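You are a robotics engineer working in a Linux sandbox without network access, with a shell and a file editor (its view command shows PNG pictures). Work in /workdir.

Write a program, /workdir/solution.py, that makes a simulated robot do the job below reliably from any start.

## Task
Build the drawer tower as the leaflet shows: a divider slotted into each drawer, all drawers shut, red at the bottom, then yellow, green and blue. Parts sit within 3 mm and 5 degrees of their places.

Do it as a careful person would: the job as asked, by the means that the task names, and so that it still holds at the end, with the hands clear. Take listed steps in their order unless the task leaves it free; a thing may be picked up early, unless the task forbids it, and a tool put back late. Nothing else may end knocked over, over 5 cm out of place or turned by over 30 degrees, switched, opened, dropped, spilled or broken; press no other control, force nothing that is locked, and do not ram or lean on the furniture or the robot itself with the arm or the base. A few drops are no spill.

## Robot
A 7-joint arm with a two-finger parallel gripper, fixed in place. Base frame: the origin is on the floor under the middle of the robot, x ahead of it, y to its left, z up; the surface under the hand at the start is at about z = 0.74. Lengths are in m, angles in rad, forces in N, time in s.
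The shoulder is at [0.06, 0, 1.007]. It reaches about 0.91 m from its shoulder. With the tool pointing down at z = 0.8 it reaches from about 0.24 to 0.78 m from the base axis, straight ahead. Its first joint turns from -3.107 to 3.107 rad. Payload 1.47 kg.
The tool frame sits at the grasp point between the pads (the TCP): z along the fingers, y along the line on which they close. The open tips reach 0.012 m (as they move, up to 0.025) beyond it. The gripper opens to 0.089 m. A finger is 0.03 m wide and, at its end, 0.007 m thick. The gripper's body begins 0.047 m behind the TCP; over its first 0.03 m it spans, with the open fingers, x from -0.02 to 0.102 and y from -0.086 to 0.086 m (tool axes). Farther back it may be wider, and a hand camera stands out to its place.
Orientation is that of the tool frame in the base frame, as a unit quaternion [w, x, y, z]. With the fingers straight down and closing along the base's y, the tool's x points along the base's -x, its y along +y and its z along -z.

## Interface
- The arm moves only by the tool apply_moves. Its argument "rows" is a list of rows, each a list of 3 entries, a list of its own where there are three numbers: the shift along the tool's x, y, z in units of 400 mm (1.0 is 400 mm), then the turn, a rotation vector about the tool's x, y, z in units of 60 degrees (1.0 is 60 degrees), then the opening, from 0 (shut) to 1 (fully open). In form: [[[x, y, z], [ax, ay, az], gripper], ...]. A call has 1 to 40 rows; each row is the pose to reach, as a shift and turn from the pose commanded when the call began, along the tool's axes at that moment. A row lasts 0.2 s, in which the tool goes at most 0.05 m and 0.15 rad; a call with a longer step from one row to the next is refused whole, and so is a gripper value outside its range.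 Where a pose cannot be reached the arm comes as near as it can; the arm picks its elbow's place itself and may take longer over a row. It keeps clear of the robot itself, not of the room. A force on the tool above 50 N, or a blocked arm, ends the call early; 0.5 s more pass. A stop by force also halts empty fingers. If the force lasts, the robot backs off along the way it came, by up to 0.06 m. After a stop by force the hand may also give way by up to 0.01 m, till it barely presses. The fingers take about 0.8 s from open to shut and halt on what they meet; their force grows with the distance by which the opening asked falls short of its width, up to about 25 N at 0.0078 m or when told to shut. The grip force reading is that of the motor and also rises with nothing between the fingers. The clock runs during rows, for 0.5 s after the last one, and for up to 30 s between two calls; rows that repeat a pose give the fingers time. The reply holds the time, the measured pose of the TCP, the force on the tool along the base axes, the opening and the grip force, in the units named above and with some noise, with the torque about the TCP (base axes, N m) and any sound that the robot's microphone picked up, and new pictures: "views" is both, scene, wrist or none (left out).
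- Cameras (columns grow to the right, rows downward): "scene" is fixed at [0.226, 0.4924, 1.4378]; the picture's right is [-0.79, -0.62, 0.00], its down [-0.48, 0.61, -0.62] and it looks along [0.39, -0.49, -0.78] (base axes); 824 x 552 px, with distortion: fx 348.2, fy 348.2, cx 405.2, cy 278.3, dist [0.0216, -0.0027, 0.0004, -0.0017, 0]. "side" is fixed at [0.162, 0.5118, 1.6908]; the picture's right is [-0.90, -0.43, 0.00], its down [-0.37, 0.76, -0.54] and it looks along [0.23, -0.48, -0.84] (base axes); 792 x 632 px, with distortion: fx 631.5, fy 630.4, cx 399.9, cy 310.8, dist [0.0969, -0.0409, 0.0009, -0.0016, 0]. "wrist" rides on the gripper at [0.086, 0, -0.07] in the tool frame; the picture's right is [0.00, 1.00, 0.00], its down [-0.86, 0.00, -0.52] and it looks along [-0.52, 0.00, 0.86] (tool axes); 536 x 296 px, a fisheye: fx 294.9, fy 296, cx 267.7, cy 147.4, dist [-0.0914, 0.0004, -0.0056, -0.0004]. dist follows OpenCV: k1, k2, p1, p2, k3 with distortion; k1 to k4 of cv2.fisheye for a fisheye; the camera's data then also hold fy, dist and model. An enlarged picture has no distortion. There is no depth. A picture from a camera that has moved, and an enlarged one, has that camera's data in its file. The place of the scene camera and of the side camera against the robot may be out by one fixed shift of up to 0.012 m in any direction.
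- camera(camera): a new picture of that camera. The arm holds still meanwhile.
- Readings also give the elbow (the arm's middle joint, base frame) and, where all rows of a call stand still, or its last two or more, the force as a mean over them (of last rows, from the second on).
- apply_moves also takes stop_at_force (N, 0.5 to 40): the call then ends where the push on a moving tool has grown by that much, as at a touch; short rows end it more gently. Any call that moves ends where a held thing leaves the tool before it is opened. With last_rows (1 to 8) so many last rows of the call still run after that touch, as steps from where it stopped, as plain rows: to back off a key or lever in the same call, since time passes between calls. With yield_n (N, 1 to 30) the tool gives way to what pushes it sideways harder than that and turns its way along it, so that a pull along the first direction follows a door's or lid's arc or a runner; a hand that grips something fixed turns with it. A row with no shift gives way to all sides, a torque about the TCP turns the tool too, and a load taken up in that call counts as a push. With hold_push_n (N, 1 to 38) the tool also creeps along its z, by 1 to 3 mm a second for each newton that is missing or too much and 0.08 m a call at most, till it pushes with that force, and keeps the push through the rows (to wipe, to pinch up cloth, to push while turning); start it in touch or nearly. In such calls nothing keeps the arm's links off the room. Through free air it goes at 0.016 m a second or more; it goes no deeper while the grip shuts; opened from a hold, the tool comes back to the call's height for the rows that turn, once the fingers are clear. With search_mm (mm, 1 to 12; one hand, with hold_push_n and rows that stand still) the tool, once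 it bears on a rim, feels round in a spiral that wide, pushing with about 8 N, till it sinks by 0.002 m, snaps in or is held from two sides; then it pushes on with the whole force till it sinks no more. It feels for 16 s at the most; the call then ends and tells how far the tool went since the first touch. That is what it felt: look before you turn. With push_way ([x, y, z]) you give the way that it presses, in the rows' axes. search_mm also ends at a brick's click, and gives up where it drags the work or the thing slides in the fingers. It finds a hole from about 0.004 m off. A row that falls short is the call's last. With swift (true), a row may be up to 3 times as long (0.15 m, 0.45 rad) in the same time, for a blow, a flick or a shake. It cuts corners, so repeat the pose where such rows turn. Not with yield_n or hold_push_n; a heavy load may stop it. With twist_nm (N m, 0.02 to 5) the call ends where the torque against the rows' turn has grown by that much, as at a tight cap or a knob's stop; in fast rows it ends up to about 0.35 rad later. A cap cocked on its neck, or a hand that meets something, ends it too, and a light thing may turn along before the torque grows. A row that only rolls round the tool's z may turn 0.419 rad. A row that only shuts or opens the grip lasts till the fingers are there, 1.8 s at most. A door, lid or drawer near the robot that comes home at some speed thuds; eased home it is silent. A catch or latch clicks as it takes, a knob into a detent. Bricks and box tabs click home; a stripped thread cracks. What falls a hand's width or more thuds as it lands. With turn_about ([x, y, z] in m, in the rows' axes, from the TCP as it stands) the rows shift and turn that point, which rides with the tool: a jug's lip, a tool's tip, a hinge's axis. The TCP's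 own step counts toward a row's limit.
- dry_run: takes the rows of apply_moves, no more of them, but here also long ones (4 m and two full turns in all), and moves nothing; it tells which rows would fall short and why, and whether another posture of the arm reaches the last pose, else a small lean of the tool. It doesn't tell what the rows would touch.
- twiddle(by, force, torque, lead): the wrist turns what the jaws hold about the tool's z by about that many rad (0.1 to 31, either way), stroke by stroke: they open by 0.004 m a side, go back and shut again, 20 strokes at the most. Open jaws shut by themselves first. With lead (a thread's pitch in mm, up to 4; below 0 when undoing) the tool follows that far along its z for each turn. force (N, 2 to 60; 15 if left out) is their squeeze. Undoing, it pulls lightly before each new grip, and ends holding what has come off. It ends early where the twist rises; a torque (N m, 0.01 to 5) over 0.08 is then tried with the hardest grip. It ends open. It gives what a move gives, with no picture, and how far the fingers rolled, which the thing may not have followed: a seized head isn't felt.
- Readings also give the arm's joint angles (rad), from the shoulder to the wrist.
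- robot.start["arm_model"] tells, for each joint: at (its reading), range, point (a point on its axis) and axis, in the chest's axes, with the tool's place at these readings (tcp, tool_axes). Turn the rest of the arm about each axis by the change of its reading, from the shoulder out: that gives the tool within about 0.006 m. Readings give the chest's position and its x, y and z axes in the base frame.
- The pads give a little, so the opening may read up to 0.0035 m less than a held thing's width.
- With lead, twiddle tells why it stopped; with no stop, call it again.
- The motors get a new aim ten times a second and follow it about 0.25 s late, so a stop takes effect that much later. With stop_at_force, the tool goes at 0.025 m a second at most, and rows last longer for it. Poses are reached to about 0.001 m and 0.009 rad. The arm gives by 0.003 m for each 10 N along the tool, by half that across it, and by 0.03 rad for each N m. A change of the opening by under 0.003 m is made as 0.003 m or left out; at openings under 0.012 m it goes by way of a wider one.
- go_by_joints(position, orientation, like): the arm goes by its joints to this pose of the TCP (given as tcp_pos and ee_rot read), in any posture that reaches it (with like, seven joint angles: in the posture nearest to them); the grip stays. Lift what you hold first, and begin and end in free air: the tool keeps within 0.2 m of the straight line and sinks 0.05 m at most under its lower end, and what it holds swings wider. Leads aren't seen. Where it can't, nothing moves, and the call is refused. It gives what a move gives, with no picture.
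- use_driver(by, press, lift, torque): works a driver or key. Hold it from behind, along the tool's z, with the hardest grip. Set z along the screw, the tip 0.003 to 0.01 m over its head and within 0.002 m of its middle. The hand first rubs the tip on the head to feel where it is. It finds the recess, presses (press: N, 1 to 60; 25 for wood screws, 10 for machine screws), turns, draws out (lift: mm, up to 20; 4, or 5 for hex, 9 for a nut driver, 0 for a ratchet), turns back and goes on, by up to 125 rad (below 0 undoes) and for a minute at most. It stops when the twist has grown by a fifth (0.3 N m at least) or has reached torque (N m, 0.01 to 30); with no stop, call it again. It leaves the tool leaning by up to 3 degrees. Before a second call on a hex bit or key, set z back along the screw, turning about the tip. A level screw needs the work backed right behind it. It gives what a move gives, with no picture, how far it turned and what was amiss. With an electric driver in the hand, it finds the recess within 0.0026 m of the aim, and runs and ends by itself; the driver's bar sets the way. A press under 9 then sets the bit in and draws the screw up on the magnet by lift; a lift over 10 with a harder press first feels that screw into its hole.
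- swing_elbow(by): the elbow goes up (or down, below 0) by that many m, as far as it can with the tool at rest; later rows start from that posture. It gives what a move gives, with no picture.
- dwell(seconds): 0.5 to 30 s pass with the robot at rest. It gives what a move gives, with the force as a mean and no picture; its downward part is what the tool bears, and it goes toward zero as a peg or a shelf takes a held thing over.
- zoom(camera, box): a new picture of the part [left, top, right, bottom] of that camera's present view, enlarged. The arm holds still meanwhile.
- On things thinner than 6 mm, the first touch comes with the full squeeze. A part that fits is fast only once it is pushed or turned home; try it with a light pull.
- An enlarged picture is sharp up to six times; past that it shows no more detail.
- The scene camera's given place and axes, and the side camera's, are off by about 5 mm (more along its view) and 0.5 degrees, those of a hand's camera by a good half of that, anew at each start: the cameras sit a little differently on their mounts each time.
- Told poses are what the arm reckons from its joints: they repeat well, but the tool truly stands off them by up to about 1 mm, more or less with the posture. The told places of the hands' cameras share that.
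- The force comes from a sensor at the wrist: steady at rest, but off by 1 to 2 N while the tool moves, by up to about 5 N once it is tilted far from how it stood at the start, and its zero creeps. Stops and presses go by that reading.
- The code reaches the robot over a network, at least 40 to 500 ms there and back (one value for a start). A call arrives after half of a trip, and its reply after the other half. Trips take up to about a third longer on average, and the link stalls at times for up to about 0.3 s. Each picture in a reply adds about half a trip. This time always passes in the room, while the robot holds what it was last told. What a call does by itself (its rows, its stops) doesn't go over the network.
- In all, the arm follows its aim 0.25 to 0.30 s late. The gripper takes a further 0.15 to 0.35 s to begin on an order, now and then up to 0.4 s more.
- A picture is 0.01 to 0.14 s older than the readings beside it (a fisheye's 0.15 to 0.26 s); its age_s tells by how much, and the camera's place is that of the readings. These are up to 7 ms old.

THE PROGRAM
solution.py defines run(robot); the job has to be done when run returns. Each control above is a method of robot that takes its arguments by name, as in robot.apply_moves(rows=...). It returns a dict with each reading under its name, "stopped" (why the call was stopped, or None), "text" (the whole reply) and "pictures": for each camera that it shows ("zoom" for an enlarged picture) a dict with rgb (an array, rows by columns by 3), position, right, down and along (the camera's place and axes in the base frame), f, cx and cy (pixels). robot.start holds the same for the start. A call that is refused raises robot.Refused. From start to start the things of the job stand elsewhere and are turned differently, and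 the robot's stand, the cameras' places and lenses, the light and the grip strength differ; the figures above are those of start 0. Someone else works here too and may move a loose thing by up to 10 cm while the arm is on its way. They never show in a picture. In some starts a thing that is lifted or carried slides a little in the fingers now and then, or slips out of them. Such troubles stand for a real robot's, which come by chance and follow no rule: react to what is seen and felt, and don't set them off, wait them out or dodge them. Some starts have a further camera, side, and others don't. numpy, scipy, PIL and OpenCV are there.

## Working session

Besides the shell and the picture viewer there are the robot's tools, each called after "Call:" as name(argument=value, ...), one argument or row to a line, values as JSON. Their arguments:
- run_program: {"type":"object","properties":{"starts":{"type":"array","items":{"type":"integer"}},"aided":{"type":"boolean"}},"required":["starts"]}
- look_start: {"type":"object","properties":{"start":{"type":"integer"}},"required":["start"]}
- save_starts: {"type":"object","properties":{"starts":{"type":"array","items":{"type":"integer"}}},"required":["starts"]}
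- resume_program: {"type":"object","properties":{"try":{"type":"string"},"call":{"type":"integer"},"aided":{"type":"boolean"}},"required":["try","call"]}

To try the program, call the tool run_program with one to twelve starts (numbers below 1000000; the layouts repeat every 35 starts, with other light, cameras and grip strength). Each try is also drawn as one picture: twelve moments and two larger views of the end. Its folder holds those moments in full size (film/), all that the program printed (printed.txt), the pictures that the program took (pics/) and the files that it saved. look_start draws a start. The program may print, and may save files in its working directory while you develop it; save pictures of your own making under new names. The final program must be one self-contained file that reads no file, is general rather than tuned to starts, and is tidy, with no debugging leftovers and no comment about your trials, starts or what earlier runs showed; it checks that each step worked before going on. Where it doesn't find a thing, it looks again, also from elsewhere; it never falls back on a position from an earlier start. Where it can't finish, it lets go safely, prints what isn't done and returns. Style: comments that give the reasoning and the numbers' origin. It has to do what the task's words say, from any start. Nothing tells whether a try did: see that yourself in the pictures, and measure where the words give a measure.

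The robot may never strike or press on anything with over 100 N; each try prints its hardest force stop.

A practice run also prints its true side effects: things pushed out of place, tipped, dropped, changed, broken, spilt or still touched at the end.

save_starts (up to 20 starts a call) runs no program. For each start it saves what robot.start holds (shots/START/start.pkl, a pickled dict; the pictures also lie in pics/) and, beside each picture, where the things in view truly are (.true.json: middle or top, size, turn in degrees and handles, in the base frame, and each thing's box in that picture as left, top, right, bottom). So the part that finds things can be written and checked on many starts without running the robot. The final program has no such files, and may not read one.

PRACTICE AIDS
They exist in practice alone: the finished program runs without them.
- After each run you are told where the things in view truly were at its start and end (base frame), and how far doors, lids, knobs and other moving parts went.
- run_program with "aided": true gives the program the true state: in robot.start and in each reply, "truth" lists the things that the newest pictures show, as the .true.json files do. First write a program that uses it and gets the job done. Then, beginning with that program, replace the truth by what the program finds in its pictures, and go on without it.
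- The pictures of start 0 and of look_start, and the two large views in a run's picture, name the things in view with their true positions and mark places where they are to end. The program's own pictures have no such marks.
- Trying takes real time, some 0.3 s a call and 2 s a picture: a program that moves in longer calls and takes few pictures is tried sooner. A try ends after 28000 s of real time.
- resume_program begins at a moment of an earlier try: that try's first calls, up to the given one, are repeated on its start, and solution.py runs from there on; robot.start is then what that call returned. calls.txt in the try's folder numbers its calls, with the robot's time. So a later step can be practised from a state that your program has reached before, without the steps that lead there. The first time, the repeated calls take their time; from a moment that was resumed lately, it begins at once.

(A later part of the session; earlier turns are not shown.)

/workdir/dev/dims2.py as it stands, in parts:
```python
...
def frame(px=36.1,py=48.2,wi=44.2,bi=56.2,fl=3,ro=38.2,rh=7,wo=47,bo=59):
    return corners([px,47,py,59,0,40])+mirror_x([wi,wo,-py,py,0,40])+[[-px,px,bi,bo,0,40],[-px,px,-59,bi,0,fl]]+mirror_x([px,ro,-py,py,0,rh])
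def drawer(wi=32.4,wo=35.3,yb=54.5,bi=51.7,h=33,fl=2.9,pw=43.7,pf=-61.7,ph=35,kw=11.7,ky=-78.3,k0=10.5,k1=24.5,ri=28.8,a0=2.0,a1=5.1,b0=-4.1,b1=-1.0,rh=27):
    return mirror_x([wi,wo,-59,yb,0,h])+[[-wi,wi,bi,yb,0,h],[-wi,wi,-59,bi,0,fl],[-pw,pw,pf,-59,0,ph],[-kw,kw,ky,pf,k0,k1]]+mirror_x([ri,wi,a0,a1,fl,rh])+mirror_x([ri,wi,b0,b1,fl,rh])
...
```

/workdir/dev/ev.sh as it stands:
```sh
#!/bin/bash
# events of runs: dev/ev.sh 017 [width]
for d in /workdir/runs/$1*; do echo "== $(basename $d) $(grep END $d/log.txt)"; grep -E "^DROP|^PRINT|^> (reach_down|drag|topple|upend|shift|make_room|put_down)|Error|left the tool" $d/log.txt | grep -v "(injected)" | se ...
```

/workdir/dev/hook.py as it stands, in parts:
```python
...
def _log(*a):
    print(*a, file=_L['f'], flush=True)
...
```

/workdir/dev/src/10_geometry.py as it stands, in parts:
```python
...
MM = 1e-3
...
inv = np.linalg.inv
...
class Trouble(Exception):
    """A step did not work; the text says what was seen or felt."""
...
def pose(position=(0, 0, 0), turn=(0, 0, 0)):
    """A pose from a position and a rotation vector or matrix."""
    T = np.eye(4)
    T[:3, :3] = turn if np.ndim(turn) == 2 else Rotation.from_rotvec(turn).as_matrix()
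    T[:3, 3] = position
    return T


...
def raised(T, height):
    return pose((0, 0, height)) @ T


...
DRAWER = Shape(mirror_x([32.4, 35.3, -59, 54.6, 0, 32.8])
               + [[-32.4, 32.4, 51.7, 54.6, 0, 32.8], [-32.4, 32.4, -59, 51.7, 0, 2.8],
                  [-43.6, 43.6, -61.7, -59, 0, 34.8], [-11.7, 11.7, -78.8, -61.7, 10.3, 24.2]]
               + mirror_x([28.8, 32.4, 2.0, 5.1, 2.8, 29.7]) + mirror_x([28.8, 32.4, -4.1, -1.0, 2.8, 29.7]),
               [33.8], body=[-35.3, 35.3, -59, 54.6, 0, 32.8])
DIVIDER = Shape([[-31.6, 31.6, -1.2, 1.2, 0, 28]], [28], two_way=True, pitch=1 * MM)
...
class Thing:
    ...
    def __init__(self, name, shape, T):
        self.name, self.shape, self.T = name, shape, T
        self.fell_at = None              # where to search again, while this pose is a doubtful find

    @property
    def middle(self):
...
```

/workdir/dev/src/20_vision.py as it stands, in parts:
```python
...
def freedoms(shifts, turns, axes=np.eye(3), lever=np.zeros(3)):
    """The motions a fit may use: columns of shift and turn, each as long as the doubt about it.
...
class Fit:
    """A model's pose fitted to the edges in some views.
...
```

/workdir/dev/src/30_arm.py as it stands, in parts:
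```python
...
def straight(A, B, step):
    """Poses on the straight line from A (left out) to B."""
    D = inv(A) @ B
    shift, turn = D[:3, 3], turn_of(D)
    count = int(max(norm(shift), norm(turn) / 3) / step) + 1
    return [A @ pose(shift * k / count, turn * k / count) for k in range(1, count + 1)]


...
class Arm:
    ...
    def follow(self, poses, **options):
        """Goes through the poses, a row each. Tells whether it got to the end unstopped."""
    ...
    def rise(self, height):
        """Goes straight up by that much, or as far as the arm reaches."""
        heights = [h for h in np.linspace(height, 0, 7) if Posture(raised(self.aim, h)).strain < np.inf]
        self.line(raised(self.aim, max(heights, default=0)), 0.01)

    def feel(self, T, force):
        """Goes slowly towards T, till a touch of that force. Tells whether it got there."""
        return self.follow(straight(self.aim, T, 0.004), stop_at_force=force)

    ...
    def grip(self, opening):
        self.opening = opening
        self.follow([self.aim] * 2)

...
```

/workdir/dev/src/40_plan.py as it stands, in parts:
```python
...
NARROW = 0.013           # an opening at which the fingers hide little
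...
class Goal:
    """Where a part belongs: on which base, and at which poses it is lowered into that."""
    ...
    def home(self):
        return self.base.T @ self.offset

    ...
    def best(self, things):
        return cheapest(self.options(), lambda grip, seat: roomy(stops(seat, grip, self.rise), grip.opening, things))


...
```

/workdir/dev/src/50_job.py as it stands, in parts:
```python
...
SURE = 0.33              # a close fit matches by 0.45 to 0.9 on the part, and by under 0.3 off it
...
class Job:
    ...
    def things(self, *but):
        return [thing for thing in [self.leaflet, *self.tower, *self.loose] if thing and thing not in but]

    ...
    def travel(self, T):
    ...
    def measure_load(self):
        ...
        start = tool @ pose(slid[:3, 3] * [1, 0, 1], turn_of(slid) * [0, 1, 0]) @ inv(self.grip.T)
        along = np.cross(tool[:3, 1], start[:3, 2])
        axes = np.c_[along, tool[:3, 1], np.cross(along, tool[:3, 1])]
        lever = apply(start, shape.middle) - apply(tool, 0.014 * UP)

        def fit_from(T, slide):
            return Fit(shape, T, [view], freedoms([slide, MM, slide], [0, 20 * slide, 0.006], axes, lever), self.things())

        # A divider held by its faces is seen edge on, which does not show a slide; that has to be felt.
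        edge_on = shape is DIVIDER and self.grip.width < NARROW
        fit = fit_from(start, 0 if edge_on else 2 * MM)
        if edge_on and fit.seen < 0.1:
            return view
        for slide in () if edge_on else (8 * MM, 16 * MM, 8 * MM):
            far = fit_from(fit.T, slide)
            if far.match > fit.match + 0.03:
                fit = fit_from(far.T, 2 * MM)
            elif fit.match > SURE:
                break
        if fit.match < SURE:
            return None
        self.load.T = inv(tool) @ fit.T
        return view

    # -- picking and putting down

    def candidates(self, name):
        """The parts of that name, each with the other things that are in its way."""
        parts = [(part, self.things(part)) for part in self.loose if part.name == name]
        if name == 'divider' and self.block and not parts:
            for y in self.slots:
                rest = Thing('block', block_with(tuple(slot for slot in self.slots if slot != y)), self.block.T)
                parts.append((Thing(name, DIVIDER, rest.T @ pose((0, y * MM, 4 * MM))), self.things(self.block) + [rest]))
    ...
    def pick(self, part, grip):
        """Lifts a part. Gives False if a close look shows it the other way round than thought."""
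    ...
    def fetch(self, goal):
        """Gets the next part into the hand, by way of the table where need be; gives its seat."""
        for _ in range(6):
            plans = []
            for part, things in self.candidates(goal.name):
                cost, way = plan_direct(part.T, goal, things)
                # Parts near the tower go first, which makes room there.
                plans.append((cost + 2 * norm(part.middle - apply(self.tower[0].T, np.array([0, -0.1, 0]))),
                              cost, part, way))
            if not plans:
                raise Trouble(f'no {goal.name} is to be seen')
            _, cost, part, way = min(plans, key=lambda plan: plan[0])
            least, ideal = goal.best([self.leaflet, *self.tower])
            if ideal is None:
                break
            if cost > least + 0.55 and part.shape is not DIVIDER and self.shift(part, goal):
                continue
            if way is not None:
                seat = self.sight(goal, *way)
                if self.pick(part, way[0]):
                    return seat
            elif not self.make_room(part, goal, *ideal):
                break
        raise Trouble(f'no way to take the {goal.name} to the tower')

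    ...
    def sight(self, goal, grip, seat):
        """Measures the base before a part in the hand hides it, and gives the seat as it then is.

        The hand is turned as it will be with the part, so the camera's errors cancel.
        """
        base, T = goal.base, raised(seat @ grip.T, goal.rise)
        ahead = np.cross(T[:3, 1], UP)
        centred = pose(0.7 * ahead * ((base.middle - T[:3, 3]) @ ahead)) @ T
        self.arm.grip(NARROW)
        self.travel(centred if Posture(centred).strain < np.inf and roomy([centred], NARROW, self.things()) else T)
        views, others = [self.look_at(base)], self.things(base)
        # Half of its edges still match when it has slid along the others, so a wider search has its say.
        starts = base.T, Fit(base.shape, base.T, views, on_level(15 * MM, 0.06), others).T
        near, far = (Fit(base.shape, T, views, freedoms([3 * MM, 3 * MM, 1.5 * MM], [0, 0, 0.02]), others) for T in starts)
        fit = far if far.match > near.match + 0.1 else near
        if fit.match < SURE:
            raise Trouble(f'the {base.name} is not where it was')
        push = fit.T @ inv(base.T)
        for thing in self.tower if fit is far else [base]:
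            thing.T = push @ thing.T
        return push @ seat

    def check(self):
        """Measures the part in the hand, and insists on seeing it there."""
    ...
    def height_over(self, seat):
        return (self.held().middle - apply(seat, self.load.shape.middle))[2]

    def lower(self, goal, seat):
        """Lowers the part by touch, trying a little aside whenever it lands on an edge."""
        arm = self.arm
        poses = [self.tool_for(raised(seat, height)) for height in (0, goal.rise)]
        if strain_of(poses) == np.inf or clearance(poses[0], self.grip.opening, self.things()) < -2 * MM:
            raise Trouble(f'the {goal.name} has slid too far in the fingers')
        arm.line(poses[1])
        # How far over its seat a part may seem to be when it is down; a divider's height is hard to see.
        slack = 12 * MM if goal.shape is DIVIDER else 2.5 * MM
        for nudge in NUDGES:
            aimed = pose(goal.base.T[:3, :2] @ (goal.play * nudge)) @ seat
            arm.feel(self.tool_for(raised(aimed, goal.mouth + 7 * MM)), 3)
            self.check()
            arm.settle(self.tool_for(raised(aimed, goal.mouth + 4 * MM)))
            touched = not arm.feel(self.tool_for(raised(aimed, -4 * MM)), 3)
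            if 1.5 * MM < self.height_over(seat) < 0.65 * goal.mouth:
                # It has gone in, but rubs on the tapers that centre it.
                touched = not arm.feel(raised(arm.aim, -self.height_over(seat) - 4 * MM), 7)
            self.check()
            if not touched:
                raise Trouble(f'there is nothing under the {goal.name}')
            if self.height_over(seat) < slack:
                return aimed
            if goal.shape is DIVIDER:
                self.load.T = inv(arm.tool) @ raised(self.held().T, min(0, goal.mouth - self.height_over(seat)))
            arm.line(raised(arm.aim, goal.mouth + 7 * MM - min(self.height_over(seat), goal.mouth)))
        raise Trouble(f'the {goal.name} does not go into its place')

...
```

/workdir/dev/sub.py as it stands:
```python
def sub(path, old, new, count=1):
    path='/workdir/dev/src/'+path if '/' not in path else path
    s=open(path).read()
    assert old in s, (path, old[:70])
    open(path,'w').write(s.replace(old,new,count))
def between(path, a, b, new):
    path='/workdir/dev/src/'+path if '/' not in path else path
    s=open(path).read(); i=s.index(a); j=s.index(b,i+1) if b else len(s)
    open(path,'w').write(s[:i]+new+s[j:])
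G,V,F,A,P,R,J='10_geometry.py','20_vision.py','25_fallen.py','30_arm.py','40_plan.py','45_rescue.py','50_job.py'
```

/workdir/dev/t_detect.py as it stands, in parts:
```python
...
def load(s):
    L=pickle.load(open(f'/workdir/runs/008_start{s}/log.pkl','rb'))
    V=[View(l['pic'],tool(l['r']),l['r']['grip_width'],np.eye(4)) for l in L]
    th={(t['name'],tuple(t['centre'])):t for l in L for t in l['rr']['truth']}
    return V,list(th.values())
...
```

```bash
cd /workdir/dev; cat scen_over.py | head -40; cat ../scen.sh; cat > /tmp/e.py <<'EOF'
from sub import *
sub(G,"""        self.fell_at = None              # where to search again, while this pose is a doubtful find
""","""        self.fell_at = None              # where to search again, while this pose is a doubtful find
        self.match = 0.0                 # of the picture that gave this pose in the hand
""")
between(J,"        # A divider held by its faces is seen edge on","    # -- picking and putting down",'''        if shape is DIVIDER and self.grip.width < NARROW:
            # Seen edge on, it shows no slide, which has to be felt; so its clearest picture stands.
            fit = fit_from(start, 0)
            if fit.seen > 0.1 and fit.match > max(SURE, self.load.match):
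                self.load.T, self.load.match = inv(tool) @ fit.T, fit.match
            return view if fit.seen < 0.1 or fit.match > SURE else None
        fit = fit_from(start, 2 * MM)
        for slide in (8 * MM, 16 * MM, 8 * MM):
            far = fit_from(fit.T, slide)
            if far.match > fit.match + 0.03:
                fit = fit_from(far.T, 2 * MM)
            elif fit.match > SURE:
                break
        if fit.match < SURE:
            return None
        self.load.T = inv(tool) @ fit.T
        return view

''')
sub(J,"""                seat = self.sight(goal, *way)
                if self.pick(part, way[0]):
""","""                seat, view = self.sight(goal, *way)
                if not self.shut_again(view) and self.pick(part, way[0]):
""")
sub(J,'''"""Measures the base before a part in the hand hides it, and gives the seat as it then is.
''','''"""Measures the base before a part in the hand hides it. Gives the seat as it then is, and the view.
''')
sub(J,"""        return push @ seat

""",'''        return push @ seat, views[0]

    def shut_again(self, view):
        """Pushes the top drawer home if its divider has drawn it out on the way in. Tells whether it had to."""
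        if self.tower[-1].shape is not DIVIDER:
            return False
        arm, (frame, drawer, divider) = self.arm, self.tower[-3:]
        goal, others = Goal(drawer.name, frame), self.things(drawer, divider)
        basis = freedoms([MM, 6 * MM, 0.5 * MM], [0, 0, 0.005], frame.T[:3, :3])
        fit = max((Fit(DRAWER, goal.home @ pose((0, -out, 0)), [view], basis, others) for out in (4 * MM, 14 * MM)),
                  key=lambda fit: fit.match)
        out = -(inv(goal.home) @ fit.T)[1, 3]
        # Sight is good to about 1 mm. If a push has not helped, what is within bounds is left.
        if fit.match < SURE or out < (2.4 if drawer.pushed else 1.5) * MM:
            return False
        way = goal.best(others)[1]
        if way is None:
            raise Trouble(f'the {drawer.name} stands open, and there is no way to its knob')
        grip, knob, drawer.pushed = way[0], fit.T @ pose((0, -3 * MM, 0)), True
        arm.grip(grip.opening)
        self.travel(knob @ grip.hover)
        if arm.feel(knob @ grip.T, 3):
            arm.grip(0)
            arm.feel(pose(goal.home[:3, 1] * out) @ arm.aim, 2)
            arm.grip(grip.opening)
        arm.rise(0.045)
        divider.T, drawer.T = goal.home @ inv(drawer.T) @ divider.T, goal.home
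        return True

''')
sub(G,"""        self.match = 0.0 ""","""        self.pushed = False              # whether, as a drawer, it has been pushed home a second time
        self.match = 0.0 """)
sub(J,"""                # It has gone in, but rubs on the tapers that centre it.
                touched = not arm.feel(raised(arm.aim, -self.height_over(seat) - 4 * MM), 7)
""","""                # It has gone in, but rubs on the tapers that centre it.
                stopped = not arm.feel(raised(arm.aim, -self.height_over(seat) - 4 * MM), 7)
                touched = stopped or not arm.arrived
""")
EOF
python3 /tmp/e.py
cat > scen_pull.py <<'EOF'

_lower0 = Job.lower
_PULL = list(PULLS)
def _lower(self, goal, seat):
    r = _lower0(self, goal, seat)
    if goal.shape is DIVIDER and _PULL:
        d = _PULL.pop(0); _log('DROP pull', d)
        self.arm.follow([raised(self.arm.aim, 0.001)] + straight(raised(self.arm.aim, 0.001), pose(-goal.base.T[:3, 1] * d * MM) @ raised(self.arm.aim, 0.001), 0.002))
    return r
Job.lower = _lower
EOF
cd ..; ./scen.sh scen_pull.py "PULLS=[1.6,5,0,12,0,2]"
```

```text
# ======== SCENARIO: the real job; the named parts are put upside down first ========
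# SEED; SHAPES; TIERS
_fe = Job.fetch
def _fetch(self, goal):
    if TIERS < 4 and len(self.tower) >= 3 * TIERS: self.setbacks = 99; raise Trouble('end of scenario')
    return _fe(self, goal)
Job.fetch = _fetch
_I = dict(done=set(), dice=None)
_bi = Job.build_in
def _b(self, goal, seat):
    key = len(self.tower); arm = self.arm; sh = goal.shape
    if any(s in goal.name for s in SHAPES) and key not in _I['done']:
        _I['done'].add(key); d = _I['dice'] = _I['dice'] or np.random.default_rng(int(abs(self.tower[0].T[0, 3]) * 1e3) + SEED)
        back = sh.hi[:, 1].max(); on_end = pose((0, back, back), (-np.pi / 2, 0, 0)); over = pose((0, 0, sh.size[2]), (0, np.pi, 0))
        places = list(parking_places(sh, self.ground, self.things())); d.shuffle(places)
        for place in places[:600]:
            fake = place @ on_end; stand = fake @ over; T = self.tool_for(stand); pts = np.vstack([apply(U, sh.surface) for U in (place, stand)])
            if (Posture(T).strain < .3 and T[2, 2] < .1 and room_for(pts, np.zeros(len(pts)), self.things()) > .008 and roomy([T], self.grip.opening, self.things())
                    and find_route(arm.aim, raised(T, .03), 0, self.things(), self.load) and plan_topple(Thing('', sh, fake), self.things())):
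                self.travel(raised(T, .03)); self.set_down(); self.lost.pop(); part = Thing(goal.name, sh, fake); self.loose.append(part)
                _log('DROP', goal.name, 'over'); self.topple(part); return
    _bi(self, goal, seat)
Job.build_in = _b
#!/bin/bash
# ./scen.sh file 'VARS'
cd /workdir; (cat dev/src/*.py dev/hook.py; echo "$2"; cat dev/$1) > solution.py; python3 -m py_compile solution.pyTraceback (most recent call last):
  File "/tmp/e.py", line 1, in <module>
    from sub import *
ModuleNotFoundError: No module named 'sub'
```

```bash
cd /workdir/dev; PYTHONPATH=. python3 /tmp/e.py; cd ..; ./scen.sh scen_pull.py "PULLS=[1.6,5,0,12,0,2]"; grep -c shut_again solution.py
```

```text
2
```

Call:
run_program(
  starts=[45,46,47],
)

```text
start 45: the program ran to its end; ended at 2020 s after 1086 calls; force stops 0; side effects: none; picture: runs/031_start45/film.png
truly, at the start (base frame, m): weighted foot plate middle [0.593, 0.07, 0.749], turned -33.0 degrees; tier frame middle [0.414, 0.184, 0.763], turned 147.0 degrees; red stacking drawer middle [0.599, -0.19, 0.757], turned -90.0 degrees; black divider middle [0.368, -0.372, 0.758], turned -57.0 degrees; tier frame middle [0.623, 0.216, 0.763], turned -91.0 degrees; yellow stacking drawer middle [0.426, -0.037, 0.757], turned 82.0 degrees; black divider middle [0.398, -0.353, 0.758], turned -57.0 degrees; tier frame middle [0.427, 0.405, 0.763], turned -95.0 degrees; green stacking drawer middle [0.607, -0.072, 0.757], turned -88.0 degrees; black divider middle [0.428, -0.333, 0.758], turned -57.0 degrees; tier frame middle [0.643, 0.388, 0.763], turned -135.0 degrees; blue stacking drawer middle [0.415, -0.175, 0.757], turned -113.0 degrees; black divider middle [0.458, -0.314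, 0.758], turned -57.0 degrees; tower top cover middle [0.631, -0.363, 0.754], turned 130.0 degrees
truly, at the end (base frame, m): weighted foot plate middle [0.593, 0.07, 0.749], turned -33.0 degrees; tier frame middle [0.593, 0.069, 0.815], turned 147.0 degrees; red stacking drawer middle [0.601, 0.08, 0.772], turned 147.0 degrees; black divider middle [0.594, 0.068, 0.892], turned -33.0 degrees; tier frame middle [0.593, 0.069, 0.775], turned 147.0 degrees; yellow stacking drawer middle [0.601, 0.079, 0.812], turned 147.0 degrees; black divider middle [0.594, 0.068, 0.852], turned -33.0 degrees; tier frame middle [0.593, 0.068, 0.895], turned 147.0 degrees; green stacking drawer middle [0.601, 0.079, 0.852], turned 147.0 degrees; black divider middle [0.594, 0.068, 0.812], turned -33.0 degrees; tier frame middle [0.593, 0.069, 0.855], turned 147.0 degrees; blue stacking drawer middle [0.601, 0.079, 0.892], turned 147.0 degrees; black divider middle [0.594, 0.069, 0.772], turned -33.0 degrees; tower top cover middle [0.593, 0.068, 0.926], turned 147.0 degrees

start 46: the program ran to its end; ended at 1361 s after 690 calls; force stops 0; side effects: none; picture: runs/031_start46/film.png
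truly, at the start (base frame, m): weighted foot plate middle [0.415, -0.06, 0.749], turned -148.0 degrees; tier frame middle [0.383, 0.118, 0.763], turned 19.0 degrees; red stacking drawer middle [0.613, -0.346, 0.757], turned -85.0 degrees; black divider middle [0.455, -0.524, 0.758], turned -77.0 degrees; tier frame middle [0.576, 0.115, 0.763], turned -133.0 degrees; yellow stacking drawer middle [0.461, -0.212, 0.757], turned -83.0 degrees; black divider middle [0.49, -0.515, 0.758], turned -77.0 degrees; tier frame middle [0.587, 0.308, 0.763], turned 32.0 degrees; green stacking drawer middle [0.631, -0.182, 0.757], turned -178.0 degrees; black divider middle [0.525, -0.507, 0.758], turned -77.0 degrees; tier frame middle [0.581, -0.04, 0.763], turned -88.0 degrees; blue stacking drawer middle [0.446, -0.366, 0.757], turned -60.0 degrees; black divider middle [0.56, -0.499, 0.758], turned -77.0 degrees; tower top cover middle [0.709, -0.463, 0.754], turned -91.0 degrees
truly, at the end (base frame, m): weighted foot plate middle [0.415, -0.059, 0.749], turned -148.0 degrees; tier frame middle [0.414, -0.059, 0.815], turned 32.0 degrees; red stacking drawer middle [0.422, -0.07, 0.772], turned 32.0 degrees; black divider middle [0.416, -0.059, 0.772], turned 32.0 degrees; tier frame middle [0.414, -0.059, 0.855], turned 32.0 degrees; yellow stacking drawer middle [0.422, -0.07, 0.812], turned 31.0 degrees; black divider middle [0.414, -0.059, 0.852], turned 31.0 degrees; tier frame middle [0.414, -0.059, 0.895], turned 32.0 degrees; green stacking drawer middle [0.421, -0.07, 0.852], turned 32.0 degrees; black divider middle [0.415, -0.059, 0.812], turned 32.0 degrees; tier frame middle [0.415, -0.059, 0.775], turned 32.0 degrees; blue stacking drawer middle [0.421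, -0.071, 0.892], turned 32.0 degrees; black divider middle [0.414, -0.06, 0.892], turned 32.0 degrees; tower top cover middle [0.414, -0.059, 0.926], turned -148.0 degrees

start 47: the program ran to its end; ended at 1131 s after 498 calls; force stops 0; side effects: none; picture: runs/031_start47/film.png
truly, at the start (base frame, m): weighted foot plate middle [0.532, 0.072, 0.749], turned -105.0 degrees; tier frame middle [0.314, 0.174, 0.763], turned -164.0 degrees; red stacking drawer middle [0.571, -0.212, 0.757], turned -88.0 degrees; black divider middle [0.315, -0.357, 0.758], turned -76.0 degrees; tier frame middle [0.493, 0.246, 0.763], turned 162.0 degrees; yellow stacking drawer middle [0.378, 0.01, 0.757], turned 172.0 degrees; black divider middle [0.35, -0.348, 0.758], turned -76.0 degrees; tier frame middle [0.387, 0.486, 0.763], turned -164.0 degrees; green stacking drawer middle [0.527, -0.07, 0.757], turned 93.0 degrees; black divider middle [0.385, -0.34, 0.758], turned -76.0 degrees; tier frame middle [0.647, 0.417, 0.763], turned -37.0 degrees; blue stacking drawer middle [0.364, -0.171, 0.757], turned -72.0 degrees; black divider middle [0.42, -0.331, 0.758], turned -76.0 degrees; tower top cover middle [0.603, -0.374, 0.754], turned 110.0 degrees; divider block middle [0.367, -0.344, 0.746], turned -76.0 degrees
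truly, at the end (base frame, m): weighted foot plate middle [0.532, 0.072, 0.749], turned -105.0 degrees; tier frame middle [0.532, 0.071, 0.775], turned -105.0 degrees; red stacking drawer middle [0.52, 0.075, 0.772], turned -105.0 degrees; black divider middle [0.534, 0.072, 0.892], turned 75.0 degrees; tier frame middle [0.533, 0.071, 0.815], turned -105.0 degrees; yellow stacking drawer middle [0.52, 0.075, 0.812], turned -105.0 degrees; black divider middle [0.533, 0.072, 0.852], turned -105.0 degrees; tier frame middle [0.533, 0.071, 0.895], turned -105.0 degrees; green stacking drawer middle [0.52, 0.076, 0.852], turned -105.0 degrees; black divider middle [0.533, 0.072, 0.812], turned -105.0 degrees; tier frame middle [0.533, 0.072, 0.855], turned -105.0 degrees; blue stacking drawer middle [0.521, 0.075, 0.892], turned -105.0 degrees; black divider middle [0.532, 0.072, 0.772], turned -105.0 degrees; tower top cover middle [0.533, 0.072, 0.926], turned 75.0 degrees; drawer tower leaflet middle [0.749, 0.074, 0.873], turned -83.0 degrees
```

```bash
cd /workdir; dev/ev.sh 031 90; for d in runs/031*; do echo $d; grep -E "^DROP|shut_again" $d/log.txt | cut -c1-170; done
```

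```text
== 031_start45 END 14 clock 2019.7 cpu 207

DROP pull 1.6;[shift];Setback: the yellow drawer is not where it was.;
DROP pull 5;Setback: the divider does not sit in its place.;f 0.57 tilt 0.02 [595.  76. 812.];
DROP pull 0;
DROP pull 12;Setback: the divider does not sit in its place.;f 0.52 tilt 0.01 [604.  78. 852.];
DROP pull 0;Setback: the frame does not go into its place.;[put_down];Setback: the frame does not go into its place.;[put_down];Setback: the frame does not go into its place.;[put_down];
DROP pull 2;The tower is built.;
== 031_start46 END 14 clock 1360.6 cpu 180

DROP pull 1.6;
DROP pull 5;Setback: the divider does not sit in its place.;f 0.54 tilt 0.01 [417. -59. 812.];Setback: the divider does not go into its place.;[put_down];f 0.59 tilt 0.00 [497.   8. 754.];
DROP pull 0;
DROP pull 12;Setback: the divider does not sit in its place.;f 0.49 tilt 0.02 [417. -71. 852.];
DROP pull 0;
DROP pull 2;The tower is built.;
== 031_start47 END 14 clock 1131.2 cpu 128

DROP pull 1.6;
DROP pull 5;
DROP pull 0;
DROP pull 12;Setback: the divider does not sit in its place.;f 0.44 tilt 0.00 [522.  73. 893.];f 0.11 tilt 0.59 [417.  70. 827.];f 0.26 tilt 0.01 [522.  74. 893.];f 0.43 tilt 0.01 [522.  73. 893.];f -0.08 tilt 0.00 [ 316. -357.  758.];
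DROP pull 0;The tower is built.;
runs/031_start45
DROP pull 1.6
    fit v[38] shut_again drawer m=0.72 seen=0.52 f=662 d [-0.   2.4 -0.2  0.   0.  -1.9]
    fit v[38] shut_again drawer m=0.46 seen=0.60 f=662 d [-0.1  5.4 -0.1  0.   0.  -2.1]
  t=265 grip/shut_again n=2 z=0.8713 err [-0.5 -0.  -0.1  1.  -1.8 -0.3] F [-0.2, 0.3, -0.2] w 0.0381 j3 -0.35 j6 0.98 j7 2.10  
  t=272 feel/shut_again n=16 z=0.7864 err [-0.1 -0.6 -0.2  1.  -1.8  1.1] F [-0.2, -0.2, -0.1] w 0.0381 j3 -0.28 j6 0.83 j7 2.23  
  t=274 grip/shut_again n=2 z=0.7859 err [ 0.2  0.2 -0.7  1.  -1.8  1.1] F [0.0, 0.0, -0.1] w 0.0241 j3 -0.28 j6 0.83 j7 2.24  
  t=275 feel/shut_again n=1 z=0.7862 err [ 0.3  0.3 -0.4  1.  -1.8  3.8] F [0.3, 1.5, -0.1] w 0.0241 j3 -0.28 j6 0.83 j7 2.23  
  t=277 grip/shut_again n=2 z=0.7860 err [-0.1 -0.6 -0.6  1.  -1.8  3.8] F [-0.3, -0.1, -0.2] w 0.0377 j3 -0.28 j6 0.83 j7 2.23  
    fit v[39] shut_again drawer m=0.72 seen=0.52 f=662 d [-0.3  3.7 -0.1  0.   0.  -0.1]
    fit v[39] shut_again drawer m=0.43 seen=0.60 f=662 d [-0.4  3.5  0.   0.   0.  -0.1]
DROP pull 5
DROP pull 0
    fit v[112] shut_again drawer m=0.72 seen=0.55 f=660 d [-0.9 -1.6 -0.1  0.   0.   1.5]
    fit v[112] shut_again drawer m=0.72 seen=0.55 f=660 d [-0.9  8.4 -0.1  0.   0.   1.5]
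  t=736 grip/shut_again n=2 z=0.9105 err [-0.2 -0.3 -0.3  3.7 -2.6  1.8] F [0.0, 0.4, -0.2] w 0.0381 j3 -0.17 j6 0.97 j7 2.30  
  t=743 feel/shut_again n=16 z=0.8265 err [-0.2  0.4 -0.2  3.7 -2.5  0.1] F [0.1, 0.3, 0.2] w 0.0381 j3 -0.14 j6 0.91 j7 2.32  
  t=745 grip/shut_again n=2 z=0.8267 err [-0.2  0.3 -0.   4.5  0.2  0.1] F [-0.1, -0.3, 0.4] w 0.0241 j3 -0.14 j6 0.91 j7 2.32  
  t=746 feel/shut_again n=2 z=0.8268 err [-0.   0.1  0.1  4.5  0.2  0.1] F [0.0, 0.7, -0.1] w 0.0241 j3 -0.14 j6 0.90 j7 2.31  
  t=748 grip/shut_again n=2 z=0.8268 err [-0.  -0.2  0.1  4.5  0.2 -1.7] F [-0.2, 0.3, -0.2] w 0.0377 j3 -0.14 j6 0.90 j7 2.31  
    fit v[113] shut_again drawer m=0.74 seen=0.52 f=662 d [-0.8  3.6 -0.1  0.   0.   0.4]
    fit v[113] shut_again drawer m=0.47 seen=0.60 f=662 d [-0.8  3.6 -0.1  0.   0.   0.4]
DROP pull 12
DROP pull 0
    fit v[181] shut_again drawer m=0.71 seen=0.47 f=662 d [-0.2  4.8 -0.2  0.   0.  -3.4]
    fit v[181] shut_again drawer m=0.44 seen=0.60 f=662 d [-0.2  4.8 -0.1  0.   0.  -2.7]
    fit v[226] shut_again drawer m=0.38 seen=0.65 f=661 d [-0.3  3.9  0.1  0.   0.   0.8]
    fit v[226] shut_again drawer m=0.39 seen=0.54 f=661 d [-0.3  4.5  0.   0.   0.   0.8]
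  t=1322 grip/shut_again n=2 z=0.9509 err [-0.1 -0.2 -0.2  2.7 -0.8 -2.6] F [-0.5, 0.5, -0.5] w 0.0381 j3 0.03 j6 1.18 j7 -0.90  
  t=1334 feel/shut_again n=16 z=0.8667 err [ 0.4 -0.6  0.1 -0.  -0.   0.9] F [-0.8, 0.9, -0.4] w 0.0381 j3 -0.42 j6 1.06 j7 2.24  
  t=1336 grip/shut_again n=2 z=0.8666 err [ 0.3 -0.5 -0.  -0.  -0.   0.9] F [-0.7, 0.6, -0.7] w 0.0 j3 -0.43 j6 1.06 j7 2.24  
  t=1338 feel/shut_again n=3 z=0.8667 err [ 0.   0.1  0.1 -0.  -0.   0.9] F [-0.9, 0.4, -0.2] w 0.0 j3 -0.43 j6 1.05 j7 2.23  
  t=1339 grip/shut_again n=2 z=0.8667 err [ 0.   0.1  0.1 -0.  -0.   0.9] F [-0.5, 0.7, -0.3] w 0.0381 j3 -0.43 j6 1.05 j7 2.23  
    fit v[227] shut_again drawer m=0.43 seen=0.52 f=662 d [-0.4  3.2 -0.   0.   0.  -1.5]
    fit v[227] shut_again drawer m=0.35 seen=0.60 f=662 d [-0.4  3.1 -0.   0.   0.  -1.4]
    fit v[272] shut_again drawer m=0.67 seen=0.44 f=662 d [-0.4  7.8 -0.1  0.   0.  -2.5]
    fit v[272] shut_again drawer m=0.35 seen=0.61 f=662 d [-0.4 -5.7 -0.1  0.   0.  -1.5]
    fit v[317] shut_again drawer m=0.68 seen=0.62 f=664 d [-0.4 -4.3 -0.2  0.   0.  -1.7]
    fit v[317] shut_again drawer m=0.68 seen=0.62 f=664 d [-0.4  5.7 -0.2  0.   0.  -1.7]
  t=1772 grip/shut_again n=2 z=0.9512 err [-0.1  0.2  0.1  0.8  2.7  0.5] F [-0.5, 0.8, -0.3] w 0.0377 j3 0.10 j6 1.18 j7 2.26  
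  t=1778 feel/shut_again n=16 z=0.8665 err [ 0.2 -0.2 -0.2  1.8  1.   0.1] F [-0.3, 0.9, -0.9] w 0.0377 j3 0.11 j6 1.00 j7 2.42  
  t=1780 grip/shut_again n=2 z=0.8665 err [ 0.1 -0.3 -0.2  1.8  1.   0.1] F [-0.4, 0.5, -0.8] w 0.0241 j3 0.11 j6 1.00 j7 2.42  
  t=1782 feel/shut_again n=3 z=0.8665 err [ 0.1 -0.2 -0.2  1.8  1.   0.1] F [-0.4, 1.5, -0.6] w 0.0241 j3 0.11 j6 0.99 j7 2.41  
  t=1783 grip/shut_again n=2 z=0.8665 err [ 0.1 -0.2 -0.2  1.8  1.   0.1] F [-0.5, 0.9, -0.7] w 0.0377 j3 0.11 j6 0.99 j7 2.41  
    fit v[318] shut_again drawer m=0.70 seen=0.51 f=661 d [-0.6  3.5 -0.2  0.   0.  -1.9]
    fit v[318] shut_again drawer m=0.44 seen=0.60 f=661 d [-0.5  3.4 -0.4  0.   0.  -1. ]
DROP pull 2
    fit v[342] shut_again drawer m=0.66 seen=0.56 f=674 d [-0.1  2.5 -0.1  0.   0.  -2.9]
    fit v[342] shut_again drawer m=0.43 seen=0.56 f=674 d [-0.2  6.5 -0.2  0.   0.  -2.7]
  t=1940 grip/shut_again n=2 z=0.9884 err [-0.1 -0.3  0.2  1.6  2.9 -2.9] F [-0.6, 1.0, -0.5] w 0.0381 j3 0.33 j6 1.07 j7 -0.93  
  t=1952 feel/shut_again n=16 z=0.9072 err [-0.3  0.4  0.1 -0.  -0.  -0.4] F [-0.7, 1.1, -0.3] w 0.0381 j3 0.03 j6 1.09 j7 2.39  
  t=1954 grip/shut_again n=2 z=0.9069 err [-0.3  0.2 -0.2 -0.  -0.  -0.4] F [-0.6, 0.9, -0.3] w 0.0241 j3 0.03 j6 1.09 j7 2.39  
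  t=1955 feel/shut_again n=1 z=0.9069 err [ 0.1  0.5 -0.2 -0.  -0.  -0.4] F [-0.7, 1.5, -0.4] w 0.0241 j3 0.03 j6 1.09 j7 2.39  
  t=1956 grip/shut_again n=2 z=0.9071 err [-0.4 -0.1  0.  -0.  -0.  -0.4] F [-0.7, 0.7, -0.3] w 0.0377 j3 0.03 j6 1.09 j7 2.39  
    fit v[343] shut_again drawer m=0.69 seen=0.56 f=674 d [-0.5  3.5  0.   0.   0.  -4.2]
    fit v[343] shut_again drawer m=0.45 seen=0.41 f=674 d [-0.6 -4.5 -0.1  0.   0.  -3.7]
runs/031_start46
DROP pull 1.6
    fit v[38] shut_again drawer m=0.68 seen=0.64 f=662 d [ 0.5  3.5 -0.   0.   0.  -1.9]
    fit v[38] shut_again drawer m=0.44 seen=0.65 f=662 d [ 0.5  7.  -0.   0.   0.  -2.5]
DROP pull 5
DROP pull 0
    fit v[139] shut_again drawer m=0.72 seen=0.65 f=664 d [0.6 1.  0.  0.  0.  1. ]
    fit v[139] shut_again drawer m=0.54 seen=0.65 f=664 d [ 0.6  8.2 -0.   0.   0.   0.8]
  t=766 grip/shut_again n=2 z=0.9115 err [-0.3  0.1 -0.2  2.5 -3.7  2.3] F [0.1, -0.4, 0.4] w 0.0379 j3 0.04 j6 0.94 j7 0.73  
  t=778 feel/shut_again n=16 z=0.8270 err [-0.3 -0.5 -0.2  4.5 -0.2 -3. ] F [-0.2, -0.4, 0.4] w 0.0379 j3 -0.33 j6 0.67 j7 -2.48  
  t=780 grip/shut_again n=2 z=0.8270 err [-0.4 -0.5 -0.2  4.5 -0.2 -3. ] F [-0.2, -0.3, 0.7] w 0.0239 j3 -0.33 j6 0.66 j7 -2.48  
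  t=781 feel/shut_again n=1 z=0.8271 err [ 0.6 -0.3 -0.1  3.5 -1.9 -3. ] F [0.6, -0.7, 0.6] w 0.0239 j3 -0.33 j6 0.66 j7 -2.47 stopped in row 1: the force on the tool cha
  t=783 grip/shut_again n=2 z=0.8270 err [ 0.  -0.1 -0.1  3.5 -1.9 -3. ] F [0.2, -0.3, 0.6] w 0.0377 j3 -0.33 j6 0.66 j7 -2.47  
    fit v[140] shut_again drawer m=0.71 seen=0.64 f=663 d [ 0.6  3.6 -0.2  0.   0.  -5.2]
    fit v[140] shut_again drawer m=0.46 seen=0.65 f=663 d [ 0.5  7.4 -0.2  0.   0.  -4.7]
DROP pull 12
DROP pull 0
    fit v[192] shut_again drawer m=0.67 seen=0.64 f=662 d [ 0.4 -8.   0.1  0.   0.  -1.7]
    fit v[192] shut_again drawer m=0.67 seen=0.64 f=662 d [ 0.4  2.   0.1  0.   0.  -1.7]
  t=1123 grip/shut_again n=2 z=0.9519 err [-0.1 -0.1  0.   1.   1.7 -1.3] F [0.2, -0.2, 0.8] w 0.0379 j3 0.25 j6 1.04 j7 0.85  
  t=1135 feel/shut_again n=16 z=0.8668 err [-0.7 -0.1 -0.2  1.   1.7 -2.6] F [0.1, 0.2, 0.4] w 0.0379 j3 -0.11 j6 0.79 j7 -2.46  
  t=1136 grip/shut_again n=2 z=0.8671 err [-0.6 -0.1  0.1  1.   1.7 -2.6] F [0.1, 0.2, 0.6] w 0.0239 j3 -0.11 j6 0.79 j7 -2.46  
  t=1138 feel/shut_again n=3 z=0.8670 err [-0.6  0.   0.   1.   1.7 -2.6] F [0.0, 0.0, 0.8] w 0.0239 j3 -0.10 j6 0.79 j7 -2.44 stopped in row 3: the force on the tool cha
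  t=1140 grip/shut_again n=2 z=0.8670 err [ 0.  -0.1  0.   1.   1.7 -2.6] F [0.1, 0.0, 0.7] w 0.0377 j3 -0.10 j6 0.79 j7 -2.44  
    fit v[193] shut_again drawer m=0.66 seen=0.64 f=662 d [-0.2  3.4  0.   0.   0.  -5.5]
    fit v[193] shut_again drawer m=0.43 seen=0.65 f=662 d [-0.3  6.9  0.1  0.   0.  -5.5]
DROP pull 2
    fit v[217] shut_again drawer m=0.82 seen=0.25 f=681 d [-0.3  3.1 -0.1  0.   0.  -0.7]
    fit v[217] shut_again drawer m=0.34 seen=0.34 f=681 d [-0.3  7.  -0.1  0.   0.  -0.7]
runs/031_start47
DROP pull 1.6
    fit v[38] shut_again drawer m=0.65 seen=0.54 f=659 d [-0.5  1.4 -0.   0.   0.  -0.7]
    fit v[38] shut_again drawer m=0.43 seen=0.60 f=659 d [-0.6  3.7  0.   0.   0.  -0.8]
  t=260 grip/shut_again n=2 z=0.8719 err [-0.2 -0.1  0.1 -2.5 -3.7 -4.5] F [0.3, -0.1, 0.6] w 0.038 j3 0.29 j6 0.86 j7 0.56  
  t=267 feel/shut_again n=16 z=0.7877 err [ 0.7  0.1  0.6 -2.2 -1.7 -5. ] F [0.5, -0.1, 0.5] w 0.038 j3 0.28 j6 0.53 j7 0.56  
  t=269 grip/shut_again n=2 z=0.7875 err [ 0.5  0.   0.4 -2.2 -1.7 -5. ] F [0.3, 0.0, 0.4] w 0.0241 j3 0.28 j6 0.53 j7 0.56  
  t=270 feel/shut_again n=1 z=0.7873 err [-0.1 -0.2  0.2 -2.2 -1.7 -5. ] F [0.7, 0.4, 0.5] w 0.0241 j3 0.28 j6 0.53 j7 0.56  
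  t=272 grip/shut_again n=2 z=0.7873 err [-0.2 -0.3  0.2 -2.2 -1.7 -5. ] F [0.7, 0.2, 0.6] w 0.0376 j3 0.28 j6 0.53 j7 0.56  
    fit v[39] shut_again drawer m=0.66 seen=0.52 f=657 d [-0.   3.5 -0.   0.   0.   1.1]
    fit v[39] shut_again drawer m=0.47 seen=0.59 f=657 d [-0.1  7.6  0.1  0.   0.   0.5]
DROP pull 5
    fit v[63] shut_again drawer m=0.67 seen=0.57 f=674 d [-0.6 -0.6 -0.2  0.   0.  -2.3]
    fit v[63] shut_again drawer m=0.67 seen=0.57 f=674 d [-0.6  9.4 -0.2  0.   0.  -2.2]
  t=442 grip/shut_again n=2 z=0.9112 err [-0.  -0.2 -0.1 -1.9  0.7 -4.9] F [0.7, 0.1, 1.0] w 0.038 j3 0.39 j6 0.78 j7 0.63  
  t=448 feel/shut_again n=16 z=0.8268 err [-0.1 -0.1 -0.4  0.3  2.  -3.2] F [0.4, 0.1, 0.8] w 0.038 j3 0.38 j6 0.65 j7 0.51  
  t=450 grip/shut_again n=2 z=0.8268 err [-0.2 -0.1 -0.4  0.3  2.  -3.2] F [0.6, 0.2, 1.0] w 0.0241 j3 0.38 j6 0.65 j7 0.51  
  t=452 feel/shut_again n=2 z=0.8268 err [-0.   0.6 -0.4  0.3  2.  -3.2] F [0.2, 0.3, 0.7] w 0.0241 j3 0.37 j6 0.65 j7 0.51 stopped in row 2: the force on the tool change
  t=454 grip/shut_again n=2 z=0.8268 err [ 0.   0.   0.   0.3  2.  -3.2] F [0.7, 0.0, 0.6] w 0.0376 j3 0.37 j6 0.65 j7 0.51  
    fit v[64] shut_again drawer m=0.69 seen=0.50 f=677 d [-0.6  3.6 -0.2  0.   0.  -1.2]
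    fit v[64] shut_again drawer m=0.44 seen=0.56 f=677 d [-0.6  6.  -0.2  0.   0.  -1.3]
DROP pull 0
    fit v[88] shut_again drawer m=0.68 seen=0.53 f=660 d [-0.5  3.2 -0.2  0.   0.  -1.6]
    fit v[88] shut_again drawer m=0.44 seen=0.60 f=660 d [-0.5  5.8 -0.1  0.   0.  -1.2]
DROP pull 12
DROP pull 0
    fit v[147] shut_again drawer m=0.42 seen=0.58 f=640 d [0.5 0.2 0.  0.  0.  1.2]
    fit v[147] shut_again drawer m=0.58 seen=0.57 f=640 d [ 0.5  2.  -0.   0.   0.   1. ]
  t=1063 grip/shut_again n=2 z=0.9864 err [-0.2  0.1 -0.  -1.7  2.2 -4.2] F [1.0, 0.1, 0.4] w 0.038 j3 0.52 j6 1.16 j7 0.42  
  t=1070 feel/shut_again n=16 z=0.9072 err [-0.2 -0.   0.3 -1.7  2.2 -3.6] F [1.2, 0.0, 0.8] w 0.038 j3 0.57 j6 0.92 j7 0.41  
  t=1072 grip/shut_again n=2 z=0.9073 err [-0.4 -0.2  0.4 -1.7  2.2 -3.6] F [1.3, -0.1, 0.9] w 0.0241 j3 0.57 j6 0.92 j7 0.41  
  t=1074 feel/shut_again n=3 z=0.9072 err [ 0.1  0.2  0.3 -1.7  2.2 -5.6] F [0.4, -0.2, 0.7] w 0.0241 j3 0.57 j6 0.92 j7 0.42 stopped in row 3: the force on the tool chan
  t=1076 grip/shut_again n=2 z=0.9072 err [ 0.   0.1  0.  -1.7  2.2 -5.6] F [1.1, 0.0, 0.7] w 0.0376 j3 0.57 j6 0.92 j7 0.42  
    fit v[148] shut_again drawer m=0.62 seen=0.48 f=641 d [ 0.1  3.6 -0.1  0.   0.   0.1]
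    fit v[148] shut_again drawer m=0.42 seen=0.54 f=641 d [0.1 2.8 0.  0.  0.  0.5]
```

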